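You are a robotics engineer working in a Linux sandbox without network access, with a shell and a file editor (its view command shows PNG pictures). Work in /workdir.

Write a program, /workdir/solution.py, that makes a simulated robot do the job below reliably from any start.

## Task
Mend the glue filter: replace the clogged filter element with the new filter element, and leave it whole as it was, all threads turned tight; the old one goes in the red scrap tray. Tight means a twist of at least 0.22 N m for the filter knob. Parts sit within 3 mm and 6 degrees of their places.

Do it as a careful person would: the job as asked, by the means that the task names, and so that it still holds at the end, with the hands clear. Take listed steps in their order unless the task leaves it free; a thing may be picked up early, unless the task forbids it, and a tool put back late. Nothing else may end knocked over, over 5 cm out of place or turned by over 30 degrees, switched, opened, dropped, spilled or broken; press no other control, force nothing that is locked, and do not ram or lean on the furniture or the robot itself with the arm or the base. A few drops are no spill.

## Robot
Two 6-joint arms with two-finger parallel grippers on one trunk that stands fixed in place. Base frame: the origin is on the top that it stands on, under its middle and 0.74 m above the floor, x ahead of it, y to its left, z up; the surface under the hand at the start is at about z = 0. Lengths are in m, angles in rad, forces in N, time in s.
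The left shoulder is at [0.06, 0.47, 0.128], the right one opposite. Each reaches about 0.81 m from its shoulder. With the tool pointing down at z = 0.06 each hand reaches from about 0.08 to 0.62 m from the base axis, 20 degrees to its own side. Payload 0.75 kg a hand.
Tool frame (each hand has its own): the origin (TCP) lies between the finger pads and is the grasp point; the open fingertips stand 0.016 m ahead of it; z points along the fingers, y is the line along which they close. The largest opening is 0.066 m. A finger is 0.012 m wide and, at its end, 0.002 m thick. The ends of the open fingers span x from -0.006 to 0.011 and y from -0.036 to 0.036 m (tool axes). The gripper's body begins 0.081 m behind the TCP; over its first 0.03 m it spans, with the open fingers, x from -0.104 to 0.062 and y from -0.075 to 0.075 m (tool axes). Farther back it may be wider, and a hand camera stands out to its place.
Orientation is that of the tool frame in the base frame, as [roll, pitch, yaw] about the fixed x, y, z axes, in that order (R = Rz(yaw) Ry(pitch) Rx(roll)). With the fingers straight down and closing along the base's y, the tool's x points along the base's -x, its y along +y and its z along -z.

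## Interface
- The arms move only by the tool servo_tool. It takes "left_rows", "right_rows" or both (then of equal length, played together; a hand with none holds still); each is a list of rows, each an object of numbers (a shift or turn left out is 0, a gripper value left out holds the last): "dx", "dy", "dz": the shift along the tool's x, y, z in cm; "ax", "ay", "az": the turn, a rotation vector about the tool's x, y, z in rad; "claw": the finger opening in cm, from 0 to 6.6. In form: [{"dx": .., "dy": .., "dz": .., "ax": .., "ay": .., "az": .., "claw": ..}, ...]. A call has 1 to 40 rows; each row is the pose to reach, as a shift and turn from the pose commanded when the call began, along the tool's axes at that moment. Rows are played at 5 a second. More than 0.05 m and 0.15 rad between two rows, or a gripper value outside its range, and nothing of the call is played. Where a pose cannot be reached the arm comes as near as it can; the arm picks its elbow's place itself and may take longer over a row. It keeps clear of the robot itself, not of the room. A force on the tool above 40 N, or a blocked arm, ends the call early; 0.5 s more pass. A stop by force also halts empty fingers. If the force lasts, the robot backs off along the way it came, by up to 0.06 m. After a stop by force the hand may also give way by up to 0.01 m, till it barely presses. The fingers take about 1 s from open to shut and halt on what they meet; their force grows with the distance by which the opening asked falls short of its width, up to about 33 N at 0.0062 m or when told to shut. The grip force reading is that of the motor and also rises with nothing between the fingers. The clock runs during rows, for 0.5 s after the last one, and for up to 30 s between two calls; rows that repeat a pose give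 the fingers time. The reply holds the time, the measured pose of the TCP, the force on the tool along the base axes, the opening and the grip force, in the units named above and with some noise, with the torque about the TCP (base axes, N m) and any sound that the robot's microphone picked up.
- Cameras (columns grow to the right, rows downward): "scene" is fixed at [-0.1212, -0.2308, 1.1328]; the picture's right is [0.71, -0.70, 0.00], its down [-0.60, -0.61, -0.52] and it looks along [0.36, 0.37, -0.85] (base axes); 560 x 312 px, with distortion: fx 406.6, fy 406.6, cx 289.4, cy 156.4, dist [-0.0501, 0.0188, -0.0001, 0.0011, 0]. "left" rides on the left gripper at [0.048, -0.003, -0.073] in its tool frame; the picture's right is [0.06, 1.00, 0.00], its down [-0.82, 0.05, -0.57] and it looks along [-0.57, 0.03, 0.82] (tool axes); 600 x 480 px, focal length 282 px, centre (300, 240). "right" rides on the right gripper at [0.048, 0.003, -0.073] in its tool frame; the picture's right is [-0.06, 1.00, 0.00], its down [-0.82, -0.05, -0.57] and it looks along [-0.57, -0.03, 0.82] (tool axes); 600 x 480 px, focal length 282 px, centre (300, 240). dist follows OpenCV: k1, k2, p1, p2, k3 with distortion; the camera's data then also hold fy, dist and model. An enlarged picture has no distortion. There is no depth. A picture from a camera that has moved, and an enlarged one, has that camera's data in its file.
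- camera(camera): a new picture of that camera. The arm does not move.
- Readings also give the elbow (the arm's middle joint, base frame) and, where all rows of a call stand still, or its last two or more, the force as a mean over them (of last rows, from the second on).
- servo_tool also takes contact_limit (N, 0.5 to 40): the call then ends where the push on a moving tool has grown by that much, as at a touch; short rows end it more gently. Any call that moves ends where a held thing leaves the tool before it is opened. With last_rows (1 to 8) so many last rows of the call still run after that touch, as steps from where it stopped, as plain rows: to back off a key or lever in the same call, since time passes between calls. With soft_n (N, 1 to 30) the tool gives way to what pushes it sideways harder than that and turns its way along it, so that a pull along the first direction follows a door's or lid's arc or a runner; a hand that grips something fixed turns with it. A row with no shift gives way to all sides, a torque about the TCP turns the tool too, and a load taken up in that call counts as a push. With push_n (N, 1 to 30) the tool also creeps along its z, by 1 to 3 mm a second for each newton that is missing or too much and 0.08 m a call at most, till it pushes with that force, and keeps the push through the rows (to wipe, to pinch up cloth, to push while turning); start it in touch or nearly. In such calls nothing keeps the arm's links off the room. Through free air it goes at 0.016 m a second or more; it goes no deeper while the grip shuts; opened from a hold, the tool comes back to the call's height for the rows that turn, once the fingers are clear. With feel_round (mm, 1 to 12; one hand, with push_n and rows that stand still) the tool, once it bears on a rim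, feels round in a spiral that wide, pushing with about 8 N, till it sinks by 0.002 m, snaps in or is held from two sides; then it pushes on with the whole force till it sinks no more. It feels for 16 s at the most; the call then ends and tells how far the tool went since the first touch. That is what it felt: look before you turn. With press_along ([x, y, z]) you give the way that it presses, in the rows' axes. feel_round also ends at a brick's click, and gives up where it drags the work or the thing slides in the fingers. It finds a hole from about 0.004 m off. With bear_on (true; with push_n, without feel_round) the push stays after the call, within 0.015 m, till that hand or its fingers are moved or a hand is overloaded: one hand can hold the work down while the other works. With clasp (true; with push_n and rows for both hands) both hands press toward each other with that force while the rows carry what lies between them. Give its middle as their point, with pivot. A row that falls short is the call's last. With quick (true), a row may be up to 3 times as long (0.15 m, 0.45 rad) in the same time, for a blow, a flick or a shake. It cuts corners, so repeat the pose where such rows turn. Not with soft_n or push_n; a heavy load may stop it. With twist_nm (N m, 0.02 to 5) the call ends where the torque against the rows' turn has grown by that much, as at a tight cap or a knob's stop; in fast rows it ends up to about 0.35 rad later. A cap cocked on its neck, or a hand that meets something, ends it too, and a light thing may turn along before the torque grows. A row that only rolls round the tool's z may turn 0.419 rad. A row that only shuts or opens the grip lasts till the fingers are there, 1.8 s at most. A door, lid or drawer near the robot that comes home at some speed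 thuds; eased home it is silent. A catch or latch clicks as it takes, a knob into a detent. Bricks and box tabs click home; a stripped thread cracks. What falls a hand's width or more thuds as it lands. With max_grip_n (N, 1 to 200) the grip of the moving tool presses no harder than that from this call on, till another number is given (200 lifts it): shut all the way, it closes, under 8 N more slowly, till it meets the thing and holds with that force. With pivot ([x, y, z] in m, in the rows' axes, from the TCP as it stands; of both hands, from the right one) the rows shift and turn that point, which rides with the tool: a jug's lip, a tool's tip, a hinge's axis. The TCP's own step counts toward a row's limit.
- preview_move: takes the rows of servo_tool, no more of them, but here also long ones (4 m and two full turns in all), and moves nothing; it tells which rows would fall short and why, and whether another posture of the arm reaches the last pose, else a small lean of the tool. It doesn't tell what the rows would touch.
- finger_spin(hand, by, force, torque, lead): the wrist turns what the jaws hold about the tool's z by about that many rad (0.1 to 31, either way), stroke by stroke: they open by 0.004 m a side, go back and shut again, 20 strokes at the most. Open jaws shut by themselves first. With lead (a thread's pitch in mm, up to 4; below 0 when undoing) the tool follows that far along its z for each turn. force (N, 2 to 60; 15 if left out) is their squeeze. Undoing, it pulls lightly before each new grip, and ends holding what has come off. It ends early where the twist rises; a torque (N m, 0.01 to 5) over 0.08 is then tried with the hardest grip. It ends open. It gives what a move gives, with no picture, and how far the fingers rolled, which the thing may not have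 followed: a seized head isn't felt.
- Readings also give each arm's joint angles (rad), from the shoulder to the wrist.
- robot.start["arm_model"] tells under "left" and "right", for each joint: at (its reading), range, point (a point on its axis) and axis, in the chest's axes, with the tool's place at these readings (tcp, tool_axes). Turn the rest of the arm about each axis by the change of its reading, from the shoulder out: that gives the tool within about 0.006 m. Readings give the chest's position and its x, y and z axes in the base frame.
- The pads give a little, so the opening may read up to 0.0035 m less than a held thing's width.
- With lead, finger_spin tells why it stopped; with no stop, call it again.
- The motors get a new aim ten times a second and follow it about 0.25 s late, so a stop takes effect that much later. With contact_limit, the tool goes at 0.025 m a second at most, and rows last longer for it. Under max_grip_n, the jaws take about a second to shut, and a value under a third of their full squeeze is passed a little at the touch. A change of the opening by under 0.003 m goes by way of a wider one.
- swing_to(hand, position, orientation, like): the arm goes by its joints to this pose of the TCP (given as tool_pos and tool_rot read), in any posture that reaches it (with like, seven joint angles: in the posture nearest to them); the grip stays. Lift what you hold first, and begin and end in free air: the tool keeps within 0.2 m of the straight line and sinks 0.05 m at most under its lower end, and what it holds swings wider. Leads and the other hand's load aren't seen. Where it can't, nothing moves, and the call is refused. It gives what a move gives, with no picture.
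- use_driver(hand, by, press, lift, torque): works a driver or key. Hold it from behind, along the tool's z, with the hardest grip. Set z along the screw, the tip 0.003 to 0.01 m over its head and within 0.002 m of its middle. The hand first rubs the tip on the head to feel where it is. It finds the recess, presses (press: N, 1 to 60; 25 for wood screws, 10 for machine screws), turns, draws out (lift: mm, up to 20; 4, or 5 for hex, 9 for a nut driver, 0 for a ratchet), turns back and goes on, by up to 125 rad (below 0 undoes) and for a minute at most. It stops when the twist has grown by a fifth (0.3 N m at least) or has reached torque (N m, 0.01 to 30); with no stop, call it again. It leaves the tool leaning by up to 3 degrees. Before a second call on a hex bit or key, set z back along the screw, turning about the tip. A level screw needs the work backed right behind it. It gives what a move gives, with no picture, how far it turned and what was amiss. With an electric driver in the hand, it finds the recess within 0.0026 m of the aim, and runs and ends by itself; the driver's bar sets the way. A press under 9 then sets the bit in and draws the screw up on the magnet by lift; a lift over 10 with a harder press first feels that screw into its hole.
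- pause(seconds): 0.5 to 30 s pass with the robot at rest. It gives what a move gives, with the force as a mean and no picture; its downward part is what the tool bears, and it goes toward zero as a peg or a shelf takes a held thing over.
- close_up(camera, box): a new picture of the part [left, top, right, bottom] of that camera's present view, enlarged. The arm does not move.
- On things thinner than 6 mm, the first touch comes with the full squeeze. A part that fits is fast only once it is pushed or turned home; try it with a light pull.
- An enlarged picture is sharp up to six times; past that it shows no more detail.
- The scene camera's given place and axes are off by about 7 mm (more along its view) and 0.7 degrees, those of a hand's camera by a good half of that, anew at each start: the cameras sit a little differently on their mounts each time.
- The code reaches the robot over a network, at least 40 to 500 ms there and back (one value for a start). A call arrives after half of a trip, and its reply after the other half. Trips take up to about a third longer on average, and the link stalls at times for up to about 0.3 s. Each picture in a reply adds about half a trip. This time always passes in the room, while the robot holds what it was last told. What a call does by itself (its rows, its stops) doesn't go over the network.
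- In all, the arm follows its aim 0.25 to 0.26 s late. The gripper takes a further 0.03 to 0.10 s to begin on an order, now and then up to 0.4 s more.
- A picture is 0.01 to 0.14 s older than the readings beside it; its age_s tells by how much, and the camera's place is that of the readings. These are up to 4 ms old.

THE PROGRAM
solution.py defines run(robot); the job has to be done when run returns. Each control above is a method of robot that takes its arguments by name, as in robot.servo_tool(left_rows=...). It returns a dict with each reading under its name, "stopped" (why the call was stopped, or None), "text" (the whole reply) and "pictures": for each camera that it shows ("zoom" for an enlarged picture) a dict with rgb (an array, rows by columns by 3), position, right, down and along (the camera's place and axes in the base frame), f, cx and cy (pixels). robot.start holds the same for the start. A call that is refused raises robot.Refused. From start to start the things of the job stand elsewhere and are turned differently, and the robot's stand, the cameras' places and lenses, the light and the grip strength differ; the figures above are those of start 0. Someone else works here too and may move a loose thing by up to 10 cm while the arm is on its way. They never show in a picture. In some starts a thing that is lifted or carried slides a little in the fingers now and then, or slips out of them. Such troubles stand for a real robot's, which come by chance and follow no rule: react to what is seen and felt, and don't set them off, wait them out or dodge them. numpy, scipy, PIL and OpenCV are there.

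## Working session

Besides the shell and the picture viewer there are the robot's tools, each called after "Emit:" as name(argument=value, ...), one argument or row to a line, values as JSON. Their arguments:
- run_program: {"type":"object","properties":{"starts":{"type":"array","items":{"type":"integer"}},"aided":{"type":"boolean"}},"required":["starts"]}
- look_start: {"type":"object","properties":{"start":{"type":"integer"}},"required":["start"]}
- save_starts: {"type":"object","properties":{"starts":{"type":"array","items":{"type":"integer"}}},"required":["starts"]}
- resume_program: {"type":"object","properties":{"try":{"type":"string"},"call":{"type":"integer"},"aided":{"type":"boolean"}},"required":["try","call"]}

Start 0 reads:
t: 0.0
left_tool_pos: [0.3654, 0.4359, 0.318]
left_tool_rot: [3.141, -0.007, 3.142]
left_contact_force: [-0.3, -0.3, 0.3]
left_moment: [0.01, 0.01, 0.01]
left_gripper_width: 0.066
left_gripper_force: 0.1
left_joint angles: [0.11, -0.126, 0.0, 1.41, 0.002, 1.866, 0.11]
left_elbow: [0.0809, 0.4679, 0.433]
right_tool_pos: [0.3005, -0.4696, 0.3261]
right_tool_rot: [-3.142, -0.007, -3.138]
right_contact_force: [0.6, -1.0, 0.1]
right_moment: [0.02, 0.01, 0.02]
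right_gripper_width: 0.066
right_gripper_force: 0.0
right_joint angles: [0.002, -0.335, 0.0, 1.585, 0.0, 1.901, -0.003]
right_elbow: [0.0181, -0.47, 0.4309]
chest position: [0.0001, -0.0001, 0.128]
chest axes: [[1.0, 0.0, 0.0], [0.0, 1.0, 0.0], [0.0, 0.0, 1.0]]
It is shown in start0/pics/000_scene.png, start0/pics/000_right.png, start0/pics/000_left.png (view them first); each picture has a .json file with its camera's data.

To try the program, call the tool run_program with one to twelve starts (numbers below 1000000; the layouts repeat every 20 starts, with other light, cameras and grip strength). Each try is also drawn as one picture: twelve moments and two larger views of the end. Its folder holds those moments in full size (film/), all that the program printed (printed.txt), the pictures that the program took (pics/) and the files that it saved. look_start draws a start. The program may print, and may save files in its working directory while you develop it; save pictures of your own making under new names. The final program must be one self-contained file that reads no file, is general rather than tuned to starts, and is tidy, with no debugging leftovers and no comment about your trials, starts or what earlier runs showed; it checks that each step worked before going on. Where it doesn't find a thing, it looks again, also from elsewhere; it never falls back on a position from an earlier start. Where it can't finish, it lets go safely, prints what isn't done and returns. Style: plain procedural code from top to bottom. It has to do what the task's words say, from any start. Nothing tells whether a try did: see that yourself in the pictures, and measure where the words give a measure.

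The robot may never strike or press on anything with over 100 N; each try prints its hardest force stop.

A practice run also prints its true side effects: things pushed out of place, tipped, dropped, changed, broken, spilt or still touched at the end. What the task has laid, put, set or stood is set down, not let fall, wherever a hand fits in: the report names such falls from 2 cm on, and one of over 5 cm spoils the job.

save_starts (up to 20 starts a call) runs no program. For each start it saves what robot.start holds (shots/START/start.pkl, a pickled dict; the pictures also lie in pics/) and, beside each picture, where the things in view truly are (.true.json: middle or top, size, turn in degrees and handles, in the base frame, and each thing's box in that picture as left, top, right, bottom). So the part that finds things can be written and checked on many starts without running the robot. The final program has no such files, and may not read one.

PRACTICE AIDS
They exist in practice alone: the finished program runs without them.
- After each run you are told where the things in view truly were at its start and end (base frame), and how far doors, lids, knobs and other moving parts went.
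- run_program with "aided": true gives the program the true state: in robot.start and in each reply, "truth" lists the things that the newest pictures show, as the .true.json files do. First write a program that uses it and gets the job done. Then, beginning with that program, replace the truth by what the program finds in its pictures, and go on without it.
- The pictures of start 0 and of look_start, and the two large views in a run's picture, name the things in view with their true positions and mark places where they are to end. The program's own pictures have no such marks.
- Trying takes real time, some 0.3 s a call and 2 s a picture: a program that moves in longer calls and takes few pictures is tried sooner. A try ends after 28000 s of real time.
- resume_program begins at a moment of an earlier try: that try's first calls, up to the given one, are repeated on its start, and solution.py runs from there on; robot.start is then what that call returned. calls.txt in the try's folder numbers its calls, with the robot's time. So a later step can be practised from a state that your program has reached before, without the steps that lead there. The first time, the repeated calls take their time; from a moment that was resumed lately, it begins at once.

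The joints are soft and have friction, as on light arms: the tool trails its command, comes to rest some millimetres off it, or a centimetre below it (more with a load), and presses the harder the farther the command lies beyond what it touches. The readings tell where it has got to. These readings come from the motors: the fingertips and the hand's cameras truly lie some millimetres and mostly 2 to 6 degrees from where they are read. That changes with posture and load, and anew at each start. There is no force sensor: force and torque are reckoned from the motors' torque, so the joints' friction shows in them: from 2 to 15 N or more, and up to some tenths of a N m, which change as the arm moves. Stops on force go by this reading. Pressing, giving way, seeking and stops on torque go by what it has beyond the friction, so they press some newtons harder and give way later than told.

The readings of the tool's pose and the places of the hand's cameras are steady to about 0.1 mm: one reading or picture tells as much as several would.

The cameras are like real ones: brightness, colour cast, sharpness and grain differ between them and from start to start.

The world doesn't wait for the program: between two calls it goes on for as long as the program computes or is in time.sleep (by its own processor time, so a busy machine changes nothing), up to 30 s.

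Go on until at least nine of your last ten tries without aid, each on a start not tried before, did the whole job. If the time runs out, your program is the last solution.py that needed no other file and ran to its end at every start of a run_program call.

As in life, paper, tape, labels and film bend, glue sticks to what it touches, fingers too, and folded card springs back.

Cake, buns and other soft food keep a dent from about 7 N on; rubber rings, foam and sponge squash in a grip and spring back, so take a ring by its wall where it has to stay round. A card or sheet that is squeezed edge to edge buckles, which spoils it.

```bash
cd /workdir; ls -laR . | head -50; cat start0/pics/*.json; nproc; free -g; python3 -V
```

```text
.:
total 16
drwxr-xr-x  4 agent agent 4096 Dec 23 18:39 .
drwxr-xr-x 22 root  root  4096 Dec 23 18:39 ..
drwxr-xr-x  2 agent agent 4096 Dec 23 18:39 pics
drwxr-xr-x  3 agent agent 4096 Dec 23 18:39 start0

./pics:
total 8
drwxr-xr-x 2 agent agent 4096 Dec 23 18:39 .
drwxr-xr-x 4 agent agent 4096 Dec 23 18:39 ..

./start0:
total 12
drwxr-xr-x 3 agent agent 4096 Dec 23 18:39 .
drwxr-xr-x 4 agent agent 4096 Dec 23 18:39 ..
drwxr-xr-x 2 agent agent 4096 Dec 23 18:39 pics

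./start0/pics:
total 868
drwxr-xr-x 2 agent agent   4096 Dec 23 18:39 .
drwxr-xr-x 3 agent agent   4096 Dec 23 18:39 ..
-rw-r--r-- 1 agent agent    197 Jan  1  1970 000_left.json
-rw-r--r-- 1 agent agent 268270 Jan  1  1970 000_left.png
-rw-r--r-- 1 agent agent    200 Jan  1  1970 000_right.json
-rw-r--r-- 1 agent agent 358360 Jan  1  1970 000_right.png
-rw-r--r-- 1 agent agent    279 Jan  1  1970 000_scene.json
-rw-r--r-- 1 agent agent 234299 Jan  1  1970 000_scene.png
{"position": [0.3181, 0.4333, 0.3912], "right": [-0.0593, 0.9982, 0.0004], "down": [0.8208, 0.0486, 0.5692], "along": [0.5682, 0.034, -0.8222], "f": 281.8, "cx": 300.0, "cy": 240.0, "age_s": 0.131}{"position": [0.2542, -0.4681, 0.3989], "right": [0.0561, 0.9984, -0.0002], "down": [0.8207, -0.046, 0.5697], "along": [0.5687, -0.0322, -0.8219], "f": 281.8, "cx": 300.0, "cy": 240.0, "age_s": 0.107}{"position": [-0.1212, -0.2308, 1.1328], "right": [0.7141, -0.7001, 0.0], "down": [-0.5983, -0.6103, -0.5192], "along": [0.3634, 0.3707, -0.8547], "f": 406.6, "cx": 289.4, "cy": 156.4, "fy": 406.6, "dist": [-0.0501, 0.0188, -0.0001, 0.0011, 0], "model": "radial", "age_s": 0.136}2
               total        used        free      shared  buff/cache   available
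Mem:               3           0           3           0           0           3
Swap:              0           0           0
Python 3.13.15
```

View /workdir/start0/pics/000_scene.png

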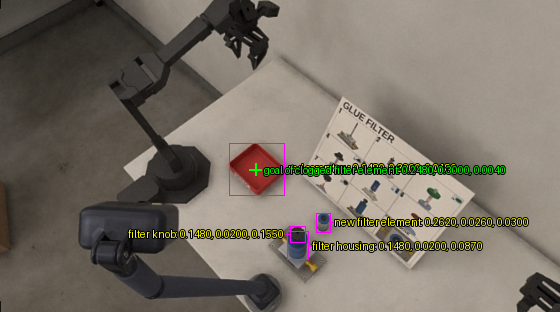

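View /workdir/start0/pics/000_right.png

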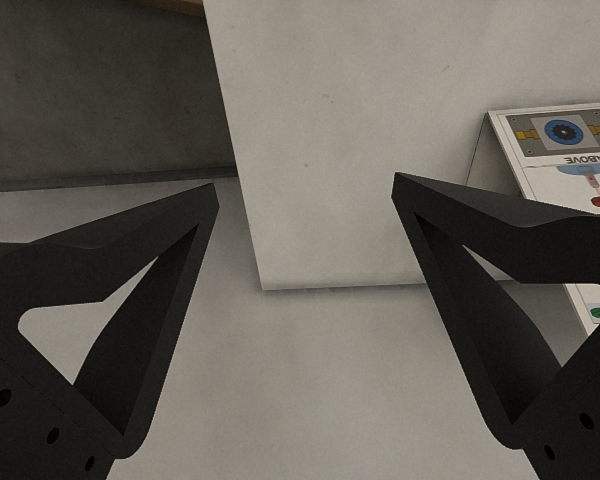

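View /workdir/start0/pics/000_left.png

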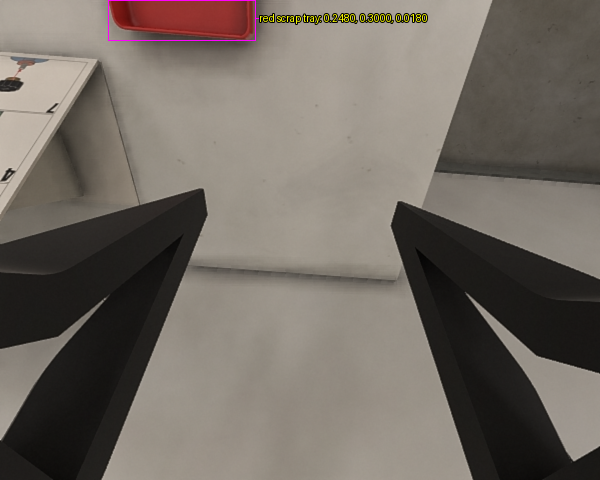

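Emit:
save_starts(
  starts=[0,1,2,3,4,5,6,7,8,9,10,11,12,13,14,15,16,17,18,19],
)

```text
shots/0: start.pkl, pics/000_scene.true.json, pics/000_right.true.json, pics/000_left.true.json
shots/1: start.pkl, pics/000_scene.true.json, pics/000_right.true.json, pics/000_left.true.json
shots/2: start.pkl, pics/000_scene.true.json, pics/000_right.true.json, pics/000_left.true.json
shots/3: start.pkl, pics/000_scene.true.json, pics/000_right.true.json, pics/000_left.true.json
shots/4: start.pkl, pics/000_scene.true.json, pics/000_right.true.json, pics/000_left.true.json
shots/5: start.pkl, pics/000_scene.true.json, pics/000_right.true.json, pics/000_left.true.json
shots/6: start.pkl, pics/000_scene.true.json, pics/000_right.true.json, pics/000_left.true.json
shots/7: start.pkl, pics/000_scene.true.json, pics/000_right.true.json, pics/000_left.true.json
shots/8: start.pkl, pics/000_scene.true.json, pics/000_right.true.json, pics/000_left.true.json
shots/9: start.pkl, pics/000_scene.true.json, pics/000_right.true.json, pics/000_left.true.json
shots/10: start.pkl, pics/000_scene.true.json, pics/000_right.true.json, pics/000_left.true.json
shots/11: start.pkl, pics/000_scene.true.json, pics/000_right.true.json, pics/000_left.true.json
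shots/12: start.pkl, pics/000_scene.true.json, pics/000_right.true.json, pics/000_left.true.json
shots/13: start.pkl, pics/000_scene.true.json, pics/000_right.true.json, pics/000_left.true.json
shots/14: start.pkl, pics/000_scene.true.json, pics/000_right.true.json, pics/000_left.true.json
shots/15: start.pkl, pics/000_scene.true.json, pics/000_right.true.json, pics/000_left.true.json
shots/16: start.pkl, pics/000_scene.true.json, pics/000_right.true.json, pics/000_left.true.json
shots/17: start.pkl, pics/000_scene.true.json, pics/000_right.true.json, pics/000_left.true.json
shots/18: start.pkl, pics/000_scene.true.json, pics/000_right.true.json, pics/000_left.true.json
shots/19: start.pkl, pics/000_scene.true.json, pics/000_right.true.json, pics/000_left.true.json
```

```bash
cd /workdir; cat > solution.py <<'EOF'
import numpy as np
def run(robot):
    print({k:v for k,v in robot.start.items() if k not in ('pictures',)})
    print([m for m in dir(robot) if not m.startswith('_')])
    for box in ([300,90,480,280],[310,95,400,185],[350,130,440,220],[380,170,475,270],[310,150,400,240],[260,205,345,290],[220,130,300,200]):
        r = robot.close_up(camera="scene", box=box)
        z = r['pictures']['zoom']
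        print(r['text'], {k:(v if k!='rgb' else v.shape) for k,v in z.items()})
EOF
```

```text
(no output)
```

Emit:
run_program(
  starts=[0],
  aided=true,
)

```text
start 0: the program ran to its end; ended at 2 s after 7 calls; force stops 0; side effects: none; picture: runs/002_start0/film.png
truly, at the start (base frame, m): new filter element middle [0.262, 0.026, 0.03], turned -3.0 degrees; filter housing middle [0.148, 0.02, 0.087], turned -90.0 degrees; filter knob middle [0.148, 0.02, 0.155], turned -90.0 degrees; red scrap tray top [0.248, 0.3, 0.004], turned -90.0 degrees; red scrap tray middle [0.248, 0.3, 0.018], turned -90.0 degrees
truly, at the end (base frame, m): new filter element middle [0.262, 0.026, 0.03], turned -3.0 degrees; filter housing middle [0.148, 0.02, 0.087], turned -90.0 degrees; filter knob middle [0.148, 0.02, 0.155], turned -90.0 degrees; red scrap tray top [0.248, 0.3, 0.004], turned -90.0 degrees; red scrap tray middle [0.248, 0.3, 0.018], turned -90.0 degrees
[0.0, 0.0, 1.0], [-0.001, 1.0, 0.0], [0.0, 0.0, 0.0], [-0.001, 1.0, 0.0], [0.9486, 0.0009, 0.3164], [-0.0009, 1.0, -0.0003], [-0.0079, -0.0003, -1.0]], 'slides': [False, False, False, False, False, False, False], 'tcp': [0.3006, -0.4698, 0.1981], 'tool_axes': [[-1.0, -0.0039, 0.0071], [-0.0039, 1.0, -0.0002], [-0.0071, -0.0003, -1.0]]}}}
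['Refused', 'start']
1.62 times; it has an f, cx and cy of its own {'position': array([-0.1212, -0.2308,  1.1328]), 'right': array([ 0.7141, -0.7001,  0.    ]), 'down': array([-0.5983, -0.6103, -0.5192]), 'along': array([ 0.3634,  0.3707, -0.8547]), 'f': 659.3, 'cx': 114.8, 'cy': 108.6, 'age_s': 0.136, 'rgb': (312, 560, 3)}
3.45 times; it has an f, cx and cy of its own {'position': array([-0.1212, -0.2308,  1.1328]), 'right': array([ 0.7141, -0.7001,  0.    ]), 'down': array([-0.5983, -0.6103, -0.5192]), 'along': array([ 0.3634,  0.3707, -0.8547]), 'f': 1403.8, 'cx': 52.6, 'cy': 212.8, 'age_s': 0.123, 'rgb': (312, 560, 3)}
3.44 times; it has an f, cx and cy of its own {'position': array([-0.1212, -0.2308,  1.1328]), 'right': array([ 0.7141, -0.7001,  0.    ]), 'down': array([-0.5983, -0.6103, -0.5192]), 'along': array([ 0.3634,  0.3707, -0.8547]), 'f': 1399.8, 'cx': -85.4, 'cy': 91.3, 'age_s': 0.131, 'rgb': (312, 560, 3)}
3.08 times; it has an f, cx and cy of its own {'position': array([-0.1212, -0.2308,  1.1328]), 'right': array([ 0.7141, -0.7001,  0.    ]), 'down': array([-0.5983, -0.6103, -0.5192]), 'along': array([ 0.3634,  0.3707, -0.8547]), 'f': 1250.5, 'cx': -148.3, 'cy': -41.9, 'age_s': 0.118, 'rgb': (312, 560, 3)}
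3.45 times; it has an f, cx and cy of its own {'position': array([-0.1212, -0.2308,  1.1328]), 'right': array([ 0.7141, -0.7001,  0.    ]), 'down': array([-0.5983, -0.6103, -0.5192]), 'along': array([ 0.3634,  0.3707, -0.8547]), 'f': 1401.2, 'cx': 52.9, 'cy': 22.0, 'age_s': 0.119, 'rgb': (312, 560, 3)}
3.64 times; it has an f, cx and cy of its own {'position': array([-0.1212, -0.2308,  1.1328]), 'right': array([ 0.7141, -0.7001,  0.    ]), 'down': array([-0.5983, -0.6103, -0.5192]), 'along': array([ 0.3634,  0.3707, -0.8547]), 'f': 1478.5, 'cx': 232.1, 'cy': -176.9, 'age_s': 0.129, 'rgb': (312, 560, 3)}
4.44 times; it has an f, cx and cy of its own {'position': array([-0.1212, -0.2308,  1.1328]), 'right': array([ 0.7141, -0.7001,  0.    ]), 'down': array([-0.5983, -0.6103, -0.5192]), 'along': array([ 0.3634,  0.3707, -0.8547]), 'f': 1806.3, 'cx': 411.0, 'cy': 117.5, 'age_s': 0.117, 'rgb': (312, 560, 3)}
```

```bash
cd /workdir; ls -R runs | head -60; cat runs/002_start0/printed.txt | head -c 6000; cat runs/002_start0/calls.txt; cat shots/0/pics/*.true.json
```

```text
runs:
002_start0

runs/002_start0:
calls.txt
film
film.png
pics
printed.txt
solution.py

runs/002_start0/film:
00_0s.png
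01_0s.png
02_0s.png
03_0s.png
04_0s.png
05_0s.png
06_2s.png
07_2s.png
08_2s.png
09_2s.png
10_2s.png
11_2s.png

runs/002_start0/pics:
000_left.json
000_left.png
000_right.json
000_right.png
000_scene.json
000_scene.png
001_zoom.json
001_zoom.png
002_zoom.json
002_zoom.png
003_zoom.json
003_zoom.png
004_zoom.json
004_zoom.png
005_zoom.json
005_zoom.png
006_zoom.json
006_zoom.png
007_zoom.json
007_zoom.png
{'stopped': None, 'text': 't: 0.0\nleft_tool_pos: [0.3654, 0.4359, 0.318]\nleft_tool_rot: [3.141, -0.007, 3.142]\nleft_contact_force: [-0.3, -0.3, 0.3]\nleft_moment: [0.01, 0.01, 0.01]\nleft_gripper_width: 0.066\nleft_gripper_force: 0.1\nleft_joint angles: [0.11, -0.126, 0.0, 1.41, 0.002, 1.866, 0.11]\nleft_elbow: [0.0809, 0.4679, 0.433]\nright_tool_pos: [0.3005, -0.4696, 0.3261]\nright_tool_rot: [-3.142, -0.007, -3.138]\nright_contact_force: [0.6, -1.0, 0.1]\nright_moment: [0.02, 0.01, 0.02]\nright_gripper_width: 0.066\nright_gripper_force: 0.0\nright_joint angles: [0.002, -0.335, 0.0, 1.585, 0.0, 1.901, -0.003]\nright_elbow: [0.0181, -0.47, 0.4309]\nchest position: [0.0001, -0.0001, 0.128]\nchest axes: [[1.0, 0.0, 0.0], [0.0, 1.0, 0.0], [0.0, 0.0, 1.0]]', 't': 0.0, 'left_tool_pos': [0.3654, 0.4359, 0.318], 'left_tool_rot': [3.141, -0.007, 3.142], 'left_contact_force': [-0.3, -0.3, 0.3], 'left_moment': [0.01, 0.01, 0.01], 'left_gripper_width': 0.066, 'left_gripper_force': 0.1, 'left_joint angles': [0.11, -0.126, 0.0, 1.41, 0.002, 1.866, 0.11], 'left_elbow': [0.0809, 0.4679, 0.433], 'right_tool_pos': [0.3005, -0.4696, 0.3261], 'right_tool_rot': [-3.142, -0.007, -3.138], 'right_contact_force': [0.6, -1.0, 0.1], 'right_moment': [0.02, 0.01, 0.02], 'right_gripper_width': 0.066, 'right_gripper_force': 0.0, 'right_joint angles': [0.002, -0.335, 0.0, 1.585, 0.0, 1.901, -0.003],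 'right_elbow': [0.0181, -0.47, 0.4309], 'chest position': [0.0001, -0.0001, 0.128], 'chest axes': [[1.0, 0.0, 0.0], [0.0, 1.0, 0.0], [0.0, 0.0, 1.0]], 'truth': [{'name': 'new filter element', 'centre': [0.262, 0.026, 0.03], 'size': [0.034, 0.034, 0.06], 'yaw': -3.0, 'tilt': 0, 'foot_top_z': [0.0, 0.06]}, {'name': 'filter housing', 'centre': [0.148, 0.02, 0.087], 'size': [0.054, 0.054, 0.104], 'yaw': -90.0, 'tilt': 0, 'foot_top_z': [0.035, 0.139]}, {'name': 'filter knob', 'centre': [0.148, 0.02, 0.155], 'size': [0.036, 0.036, 0.023], 'yaw': -90.0, 'tilt': 0, 'foot_top_z': [0.143, 0.166]}, {'name': 'red scrap tray', 'top': [0.248, 0.3, 0.004], 'size': [0.134, 0.114], 'yaw': -90.0}, {'name': 'red scrap tray', 'centre': [0.248, 0.3, 0.018], 'size': [0.14, 0.12, 0.035], 'yaw': -90.0, 'tilt': 0, 'foot_top_z': [0.0, 0.035]}], 'arm_model': {'left': {'at': [0.11048, -0.12619, 0.0, 1.4111, 0.0014, 1.86523, 0.10961], 'range': [[-3.05433, 3.05433], [-1.81514, 1.22173], [0.0, 0.0], [0.03491, 3.10669], [-3.05433, 3.05433], [-1.8326, 2.19911], [-3.05433, 3.05433]], 'point': [[0.06, 0.47, -0.048], [0.06, 0.47, 0.0], [0.06, 0.47, 0.0], [0.0812, 0.4676, 0.3051], [0.2719, 0.4465, 0.3616], [0.3672, 0.4359, 0.3898], [0.3663, 0.4359, 0.285]], 'axis': [[0.0, 0.0, -1.0], [0.1103, 0.9939, 0.0], [0.0, 0.0, 0.0], [0.1103, 0.9939, 0.0], [-0.9535, 0.1058, -0.2821], [0.1107, 0.9939, -0.0013], [0.0086, 0.0004, 1.0]], 'slides': [False, False, False, False, False, False, False], 'tcp': [0.3656, 0.4358, 0.19], 'tool_axes': [[-1.0, 0.0006, 0.0078], [0.0006, 1.0, -0.0004], [-0.0078, -0.0004, -1.0]]}, 'right': {'at': [0.00105, -0.33528, 0.0, 1.58406, -0.00035, 1.90066, -0.00384], 'range': [[-3.05433, 3.05433], [-1.81514, 1.22173], [0.0, 0.0], [0.03491, 3.10669], [-3.05433, 3.05433], [-1.8326, 2.19911], [-3.05433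, 3.05433]], 'point': [[0.06, -0.47, -0.048], [0.06, -0.47, 0.0], [0.06, -0.47, 0.0], [0.0175, -0.47, 0.3029], [0.2073, -0.4699, 0.3662], [0.3021, -0.4698, 0.3978], [0.3013, -0.4698, 0.2931]], 'axis': [[0.0, 0.0, 1.0], [-0.001, 1.0, 0.0], [0.0, 0.0, 0.0], [-0.001, 1.0, 0.0], [0.9486, 0.0009, 0.3164], [-0.0009, 1.0, -0.0003], [-0.0079, -0.0003, -1.0]], 'slides': [False, False, False, False, False, False, False], 'tcp': [0.3006, -0.4698, 0.1981], 'tool_axes': [[-1.0, -0.0039, 0.0071], [-0.0039, 1.0, -0.0002], [-0.0071, -0.0003, -1.0]]}}}
['Refused', 'start']
1.62 times; it has an f, cx and cy of its own {'position': array([-0.1212, -0.2308,  1.1328]), 'right': array([ 0.7141, -0.7001,  0.    ]), 'down': array([-0.5983, -0.6103, -0.5192]), 'along': array([ 0.3634,  0.3707, -0.8547]), 'f': 659.3, 'cx': 114.8, 'cy': 108.6, 'age_s': 0.136, 'rgb': (312, 560, 3)}
3.45 times; it has an f, cx and cy of its own {'position': array([-0.1212, -0.2308,  1.1328]), 'right': array([ 0.7141, -0.7001,  0.    ]), 'down': array([-0.5983, -0.6103, -0.5192]), 'along': array([ 0.3634,  0.3707, -0.8547]), 'f': 1403.8, 'cx': 52.6, 'cy': 212.8, 'age_s': 0.123, 'rgb': (312, 560, 3)}
3.44 times; it has an f, cx and cy of its own {'position': array([-0.1212, -0.2308,  1.1328]), 'right': array([ 0.7141, -0.7001,  0.    ]), 'down': array([-0.5983, -0.6103, -0.5192]), 'along': array([ 0.3634,  0.3707, -0.8547]), 'f': 1399.8, 'cx': -85.4, 'cy': 91.3, 'age_s': 0.131, 'rgb': (312, 560, 3)}
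3.08 times; it has an f, cx and cy of its own {'position': array([-0.1212, -0.2308,  1.1328]), 'right': array([ 0.7141, -0.7001,  0.    ]), 'down': array([-0.5983, -0.6103, -0.5192]), 'along': array([ 0.3634,  0.3707, -0.8547]), 'f': 1250.5, 'cx': -148.3, 'cy': -41.9, 'age_s': 0.118, 'rgb': (312, 560, 3)}
3.45 times; it has an f, cx and cy of its own {'position': array([-0.1212, -0.2308,  1.1328]), 'right': array([ 0.7141, -0.7001,  0.    ]), 'down': array([-0.5983, -0.6103, -0.5192]), 'along': array([ 0.3634,  0.3707, -0.8547]), 'f': 1401.2, 'cx': 52.9, 'cy': 22.0, 'age_s': 0.119, 'rgb': (312, 560, 3)}
3.64 times; it has an f, cx and cy of its own {'position': array([-0.1212, -0.2308,  1.1328]), 'right': array([ 0.7141, -0.7001,  0.    ]), 'down': array([-0.5983, -0.6103, -0.5192]), 'along': array([ 0.3634,  0.3707, -0.8547]), 'f': 1478.5, 'cx': 232.1, 'cy': -176.9, 'age_s': 0.129, 'rgb': (312, 560, 3)}
4.44 times; it has an f, cx and cy of its own {'position': array([-0.1212, -0.2308,  1.1328]), 'right': array([ 0.7141, -0.7001,  0.    ]), 'down': array([-0.5983, -0.6103, -0.5192]), 'along': array([ 0.3634,  0.3707, -0.8547]), 'f': 1806.3, 'cx': 411.0, 'cy': 117.5, 'age_s': 0.117, 'rgb': (312, 560, 3)}
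1 0.1 s close_up
2 0.3 s close_up
3 0.6 s close_up
4 0.8 s close_up
5 1.0 s close_up
6 1.2 s close_up
7 1.4 s close_up
{"time_s": 0.0, "things": [{"name": "new filter element", "centre": [0.262, 0.026, 0.03], "size": [0.034, 0.034, 0.06], "yaw": -3.0, "tilt": 0, "foot_top_z": [0.0, 0.06]}, {"name": "filter housing", "centre": [0.148, 0.02, 0.087], "size": [0.054, 0.054, 0.104], "yaw": -90.0, "tilt": 0, "foot_top_z": [0.035, 0.139]}, {"name": "filter knob", "centre": [0.148, 0.02, 0.155], "size": [0.036, 0.036, 0.023], "yaw": -90.0, "tilt": 0, "foot_top_z": [0.143, 0.166]}, {"name": "red scrap tray", "top": [0.248, 0.3, 0.004], "size": [0.134, 0.114], "yaw": -90.0}, {"name": "red scrap tray", "centre": [0.248, 0.3, 0.018], "size": [0.14, 0.12, 0.035], "yaw": -90.0, "tilt": 0, "foot_top_z": [0.0, 0.035], "box": [108, 0, 255, 40]}]}{"time_s": 0.0, "things": [{"name": "new filter element", "centre": [0.262, 0.026, 0.03], "size": [0.034, 0.034, 0.06], "yaw": -3.0, "tilt": 0, "foot_top_z": [0.0, 0.06]}, {"name": "filter housing", "centre": [0.148, 0.02, 0.087], "size": [0.054, 0.054, 0.104], "yaw": -90.0, "tilt": 0, "foot_top_z": [0.035, 0.139]}, {"name": "filter knob", "centre": [0.148, 0.02, 0.155], "size": [0.036, 0.036, 0.023], "yaw": -90.0, "tilt": 0, "foot_top_z": [0.143, 0.166]}, {"name": "red scrap tray", "top": [0.248, 0.3, 0.004], "size": [0.134, 0.114], "yaw": -90.0}, {"name": "red scrap tray", "centre": [0.248, 0.3, 0.018], "size": [0.14, 0.12, 0.035], "yaw": -90.0, "tilt": 0, "foot_top_z": [0.0, 0.035]}]}{"time_s": 0.0, "things": [{"name": "new filter element", "centre": [0.262, 0.026, 0.03], "size": [0.034, 0.034, 0.06], "yaw": -3.0, "tilt": 0, "foot_top_z": [0.0, 0.06], "box": [316, 213, 330, 232]}, {"name": "filter housing", "centre": [0.148, 0.02, 0.087], "size":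 [0.054, 0.054, 0.104], "yaw": -90.0, "tilt": 0, "foot_top_z": [0.035, 0.139], "box": [287, 231, 308, 259]}, {"name": "filter knob", "centre": [0.148, 0.02, 0.155], "size": [0.036, 0.036, 0.023], "yaw": -90.0, "tilt": 0, "foot_top_z": [0.143, 0.166], "box": [290, 226, 305, 242]}, {"name": "red scrap tray", "top": [0.248, 0.3, 0.004], "size": [0.134, 0.114], "yaw": -90.0}, {"name": "red scrap tray", "centre": [0.248, 0.3, 0.018], "size": [0.14, 0.12, 0.035], "yaw": -90.0, "tilt": 0, "foot_top_z": [0.0, 0.035], "box": [229, 143, 284, 195]}]}
```

View /workdir/runs/002_start0/pics/001_zoom.png

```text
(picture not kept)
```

```bash
cd /workdir; mkdir -p v; cat > mont.py <<'EOF'
import sys
from PIL import Image, ImageDraw
def mont(files, out, cols=2, scale=1.0, label=True):
    ims=[Image.open(f).convert('RGB') if isinstance(f,str) else Image.fromarray(f) for f in files]
    ims=[i.resize((int(i.width*scale),int(i.height*scale)),Image.LANCZOS) for i in ims]
    w=max(i.width for i in ims);h=max(i.height for i in ims)
    rows=(len(ims)+cols-1)//cols
    M=Image.new('RGB',(w*cols,h*rows))
    for k,i in enumerate(ims):
        M.paste(i,((k%cols)*w,(k//cols)*h))
        if label and isinstance(files[k],str): ImageDraw.Draw(M).text(((k%cols)*w+3,(k//cols)*h+3),files[k][-32:],fill=(255,255,0))
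    M.save(out)
if __name__=='__main__':
    mont(sys.argv[4:],sys.argv[1],int(sys.argv[2]),float(sys.argv[3]))
EOF
python3 mont.py v/a.png 2 1.5 runs/002_start0/pics/00[2-7]_zoom.png
```

```text
(no output)
```

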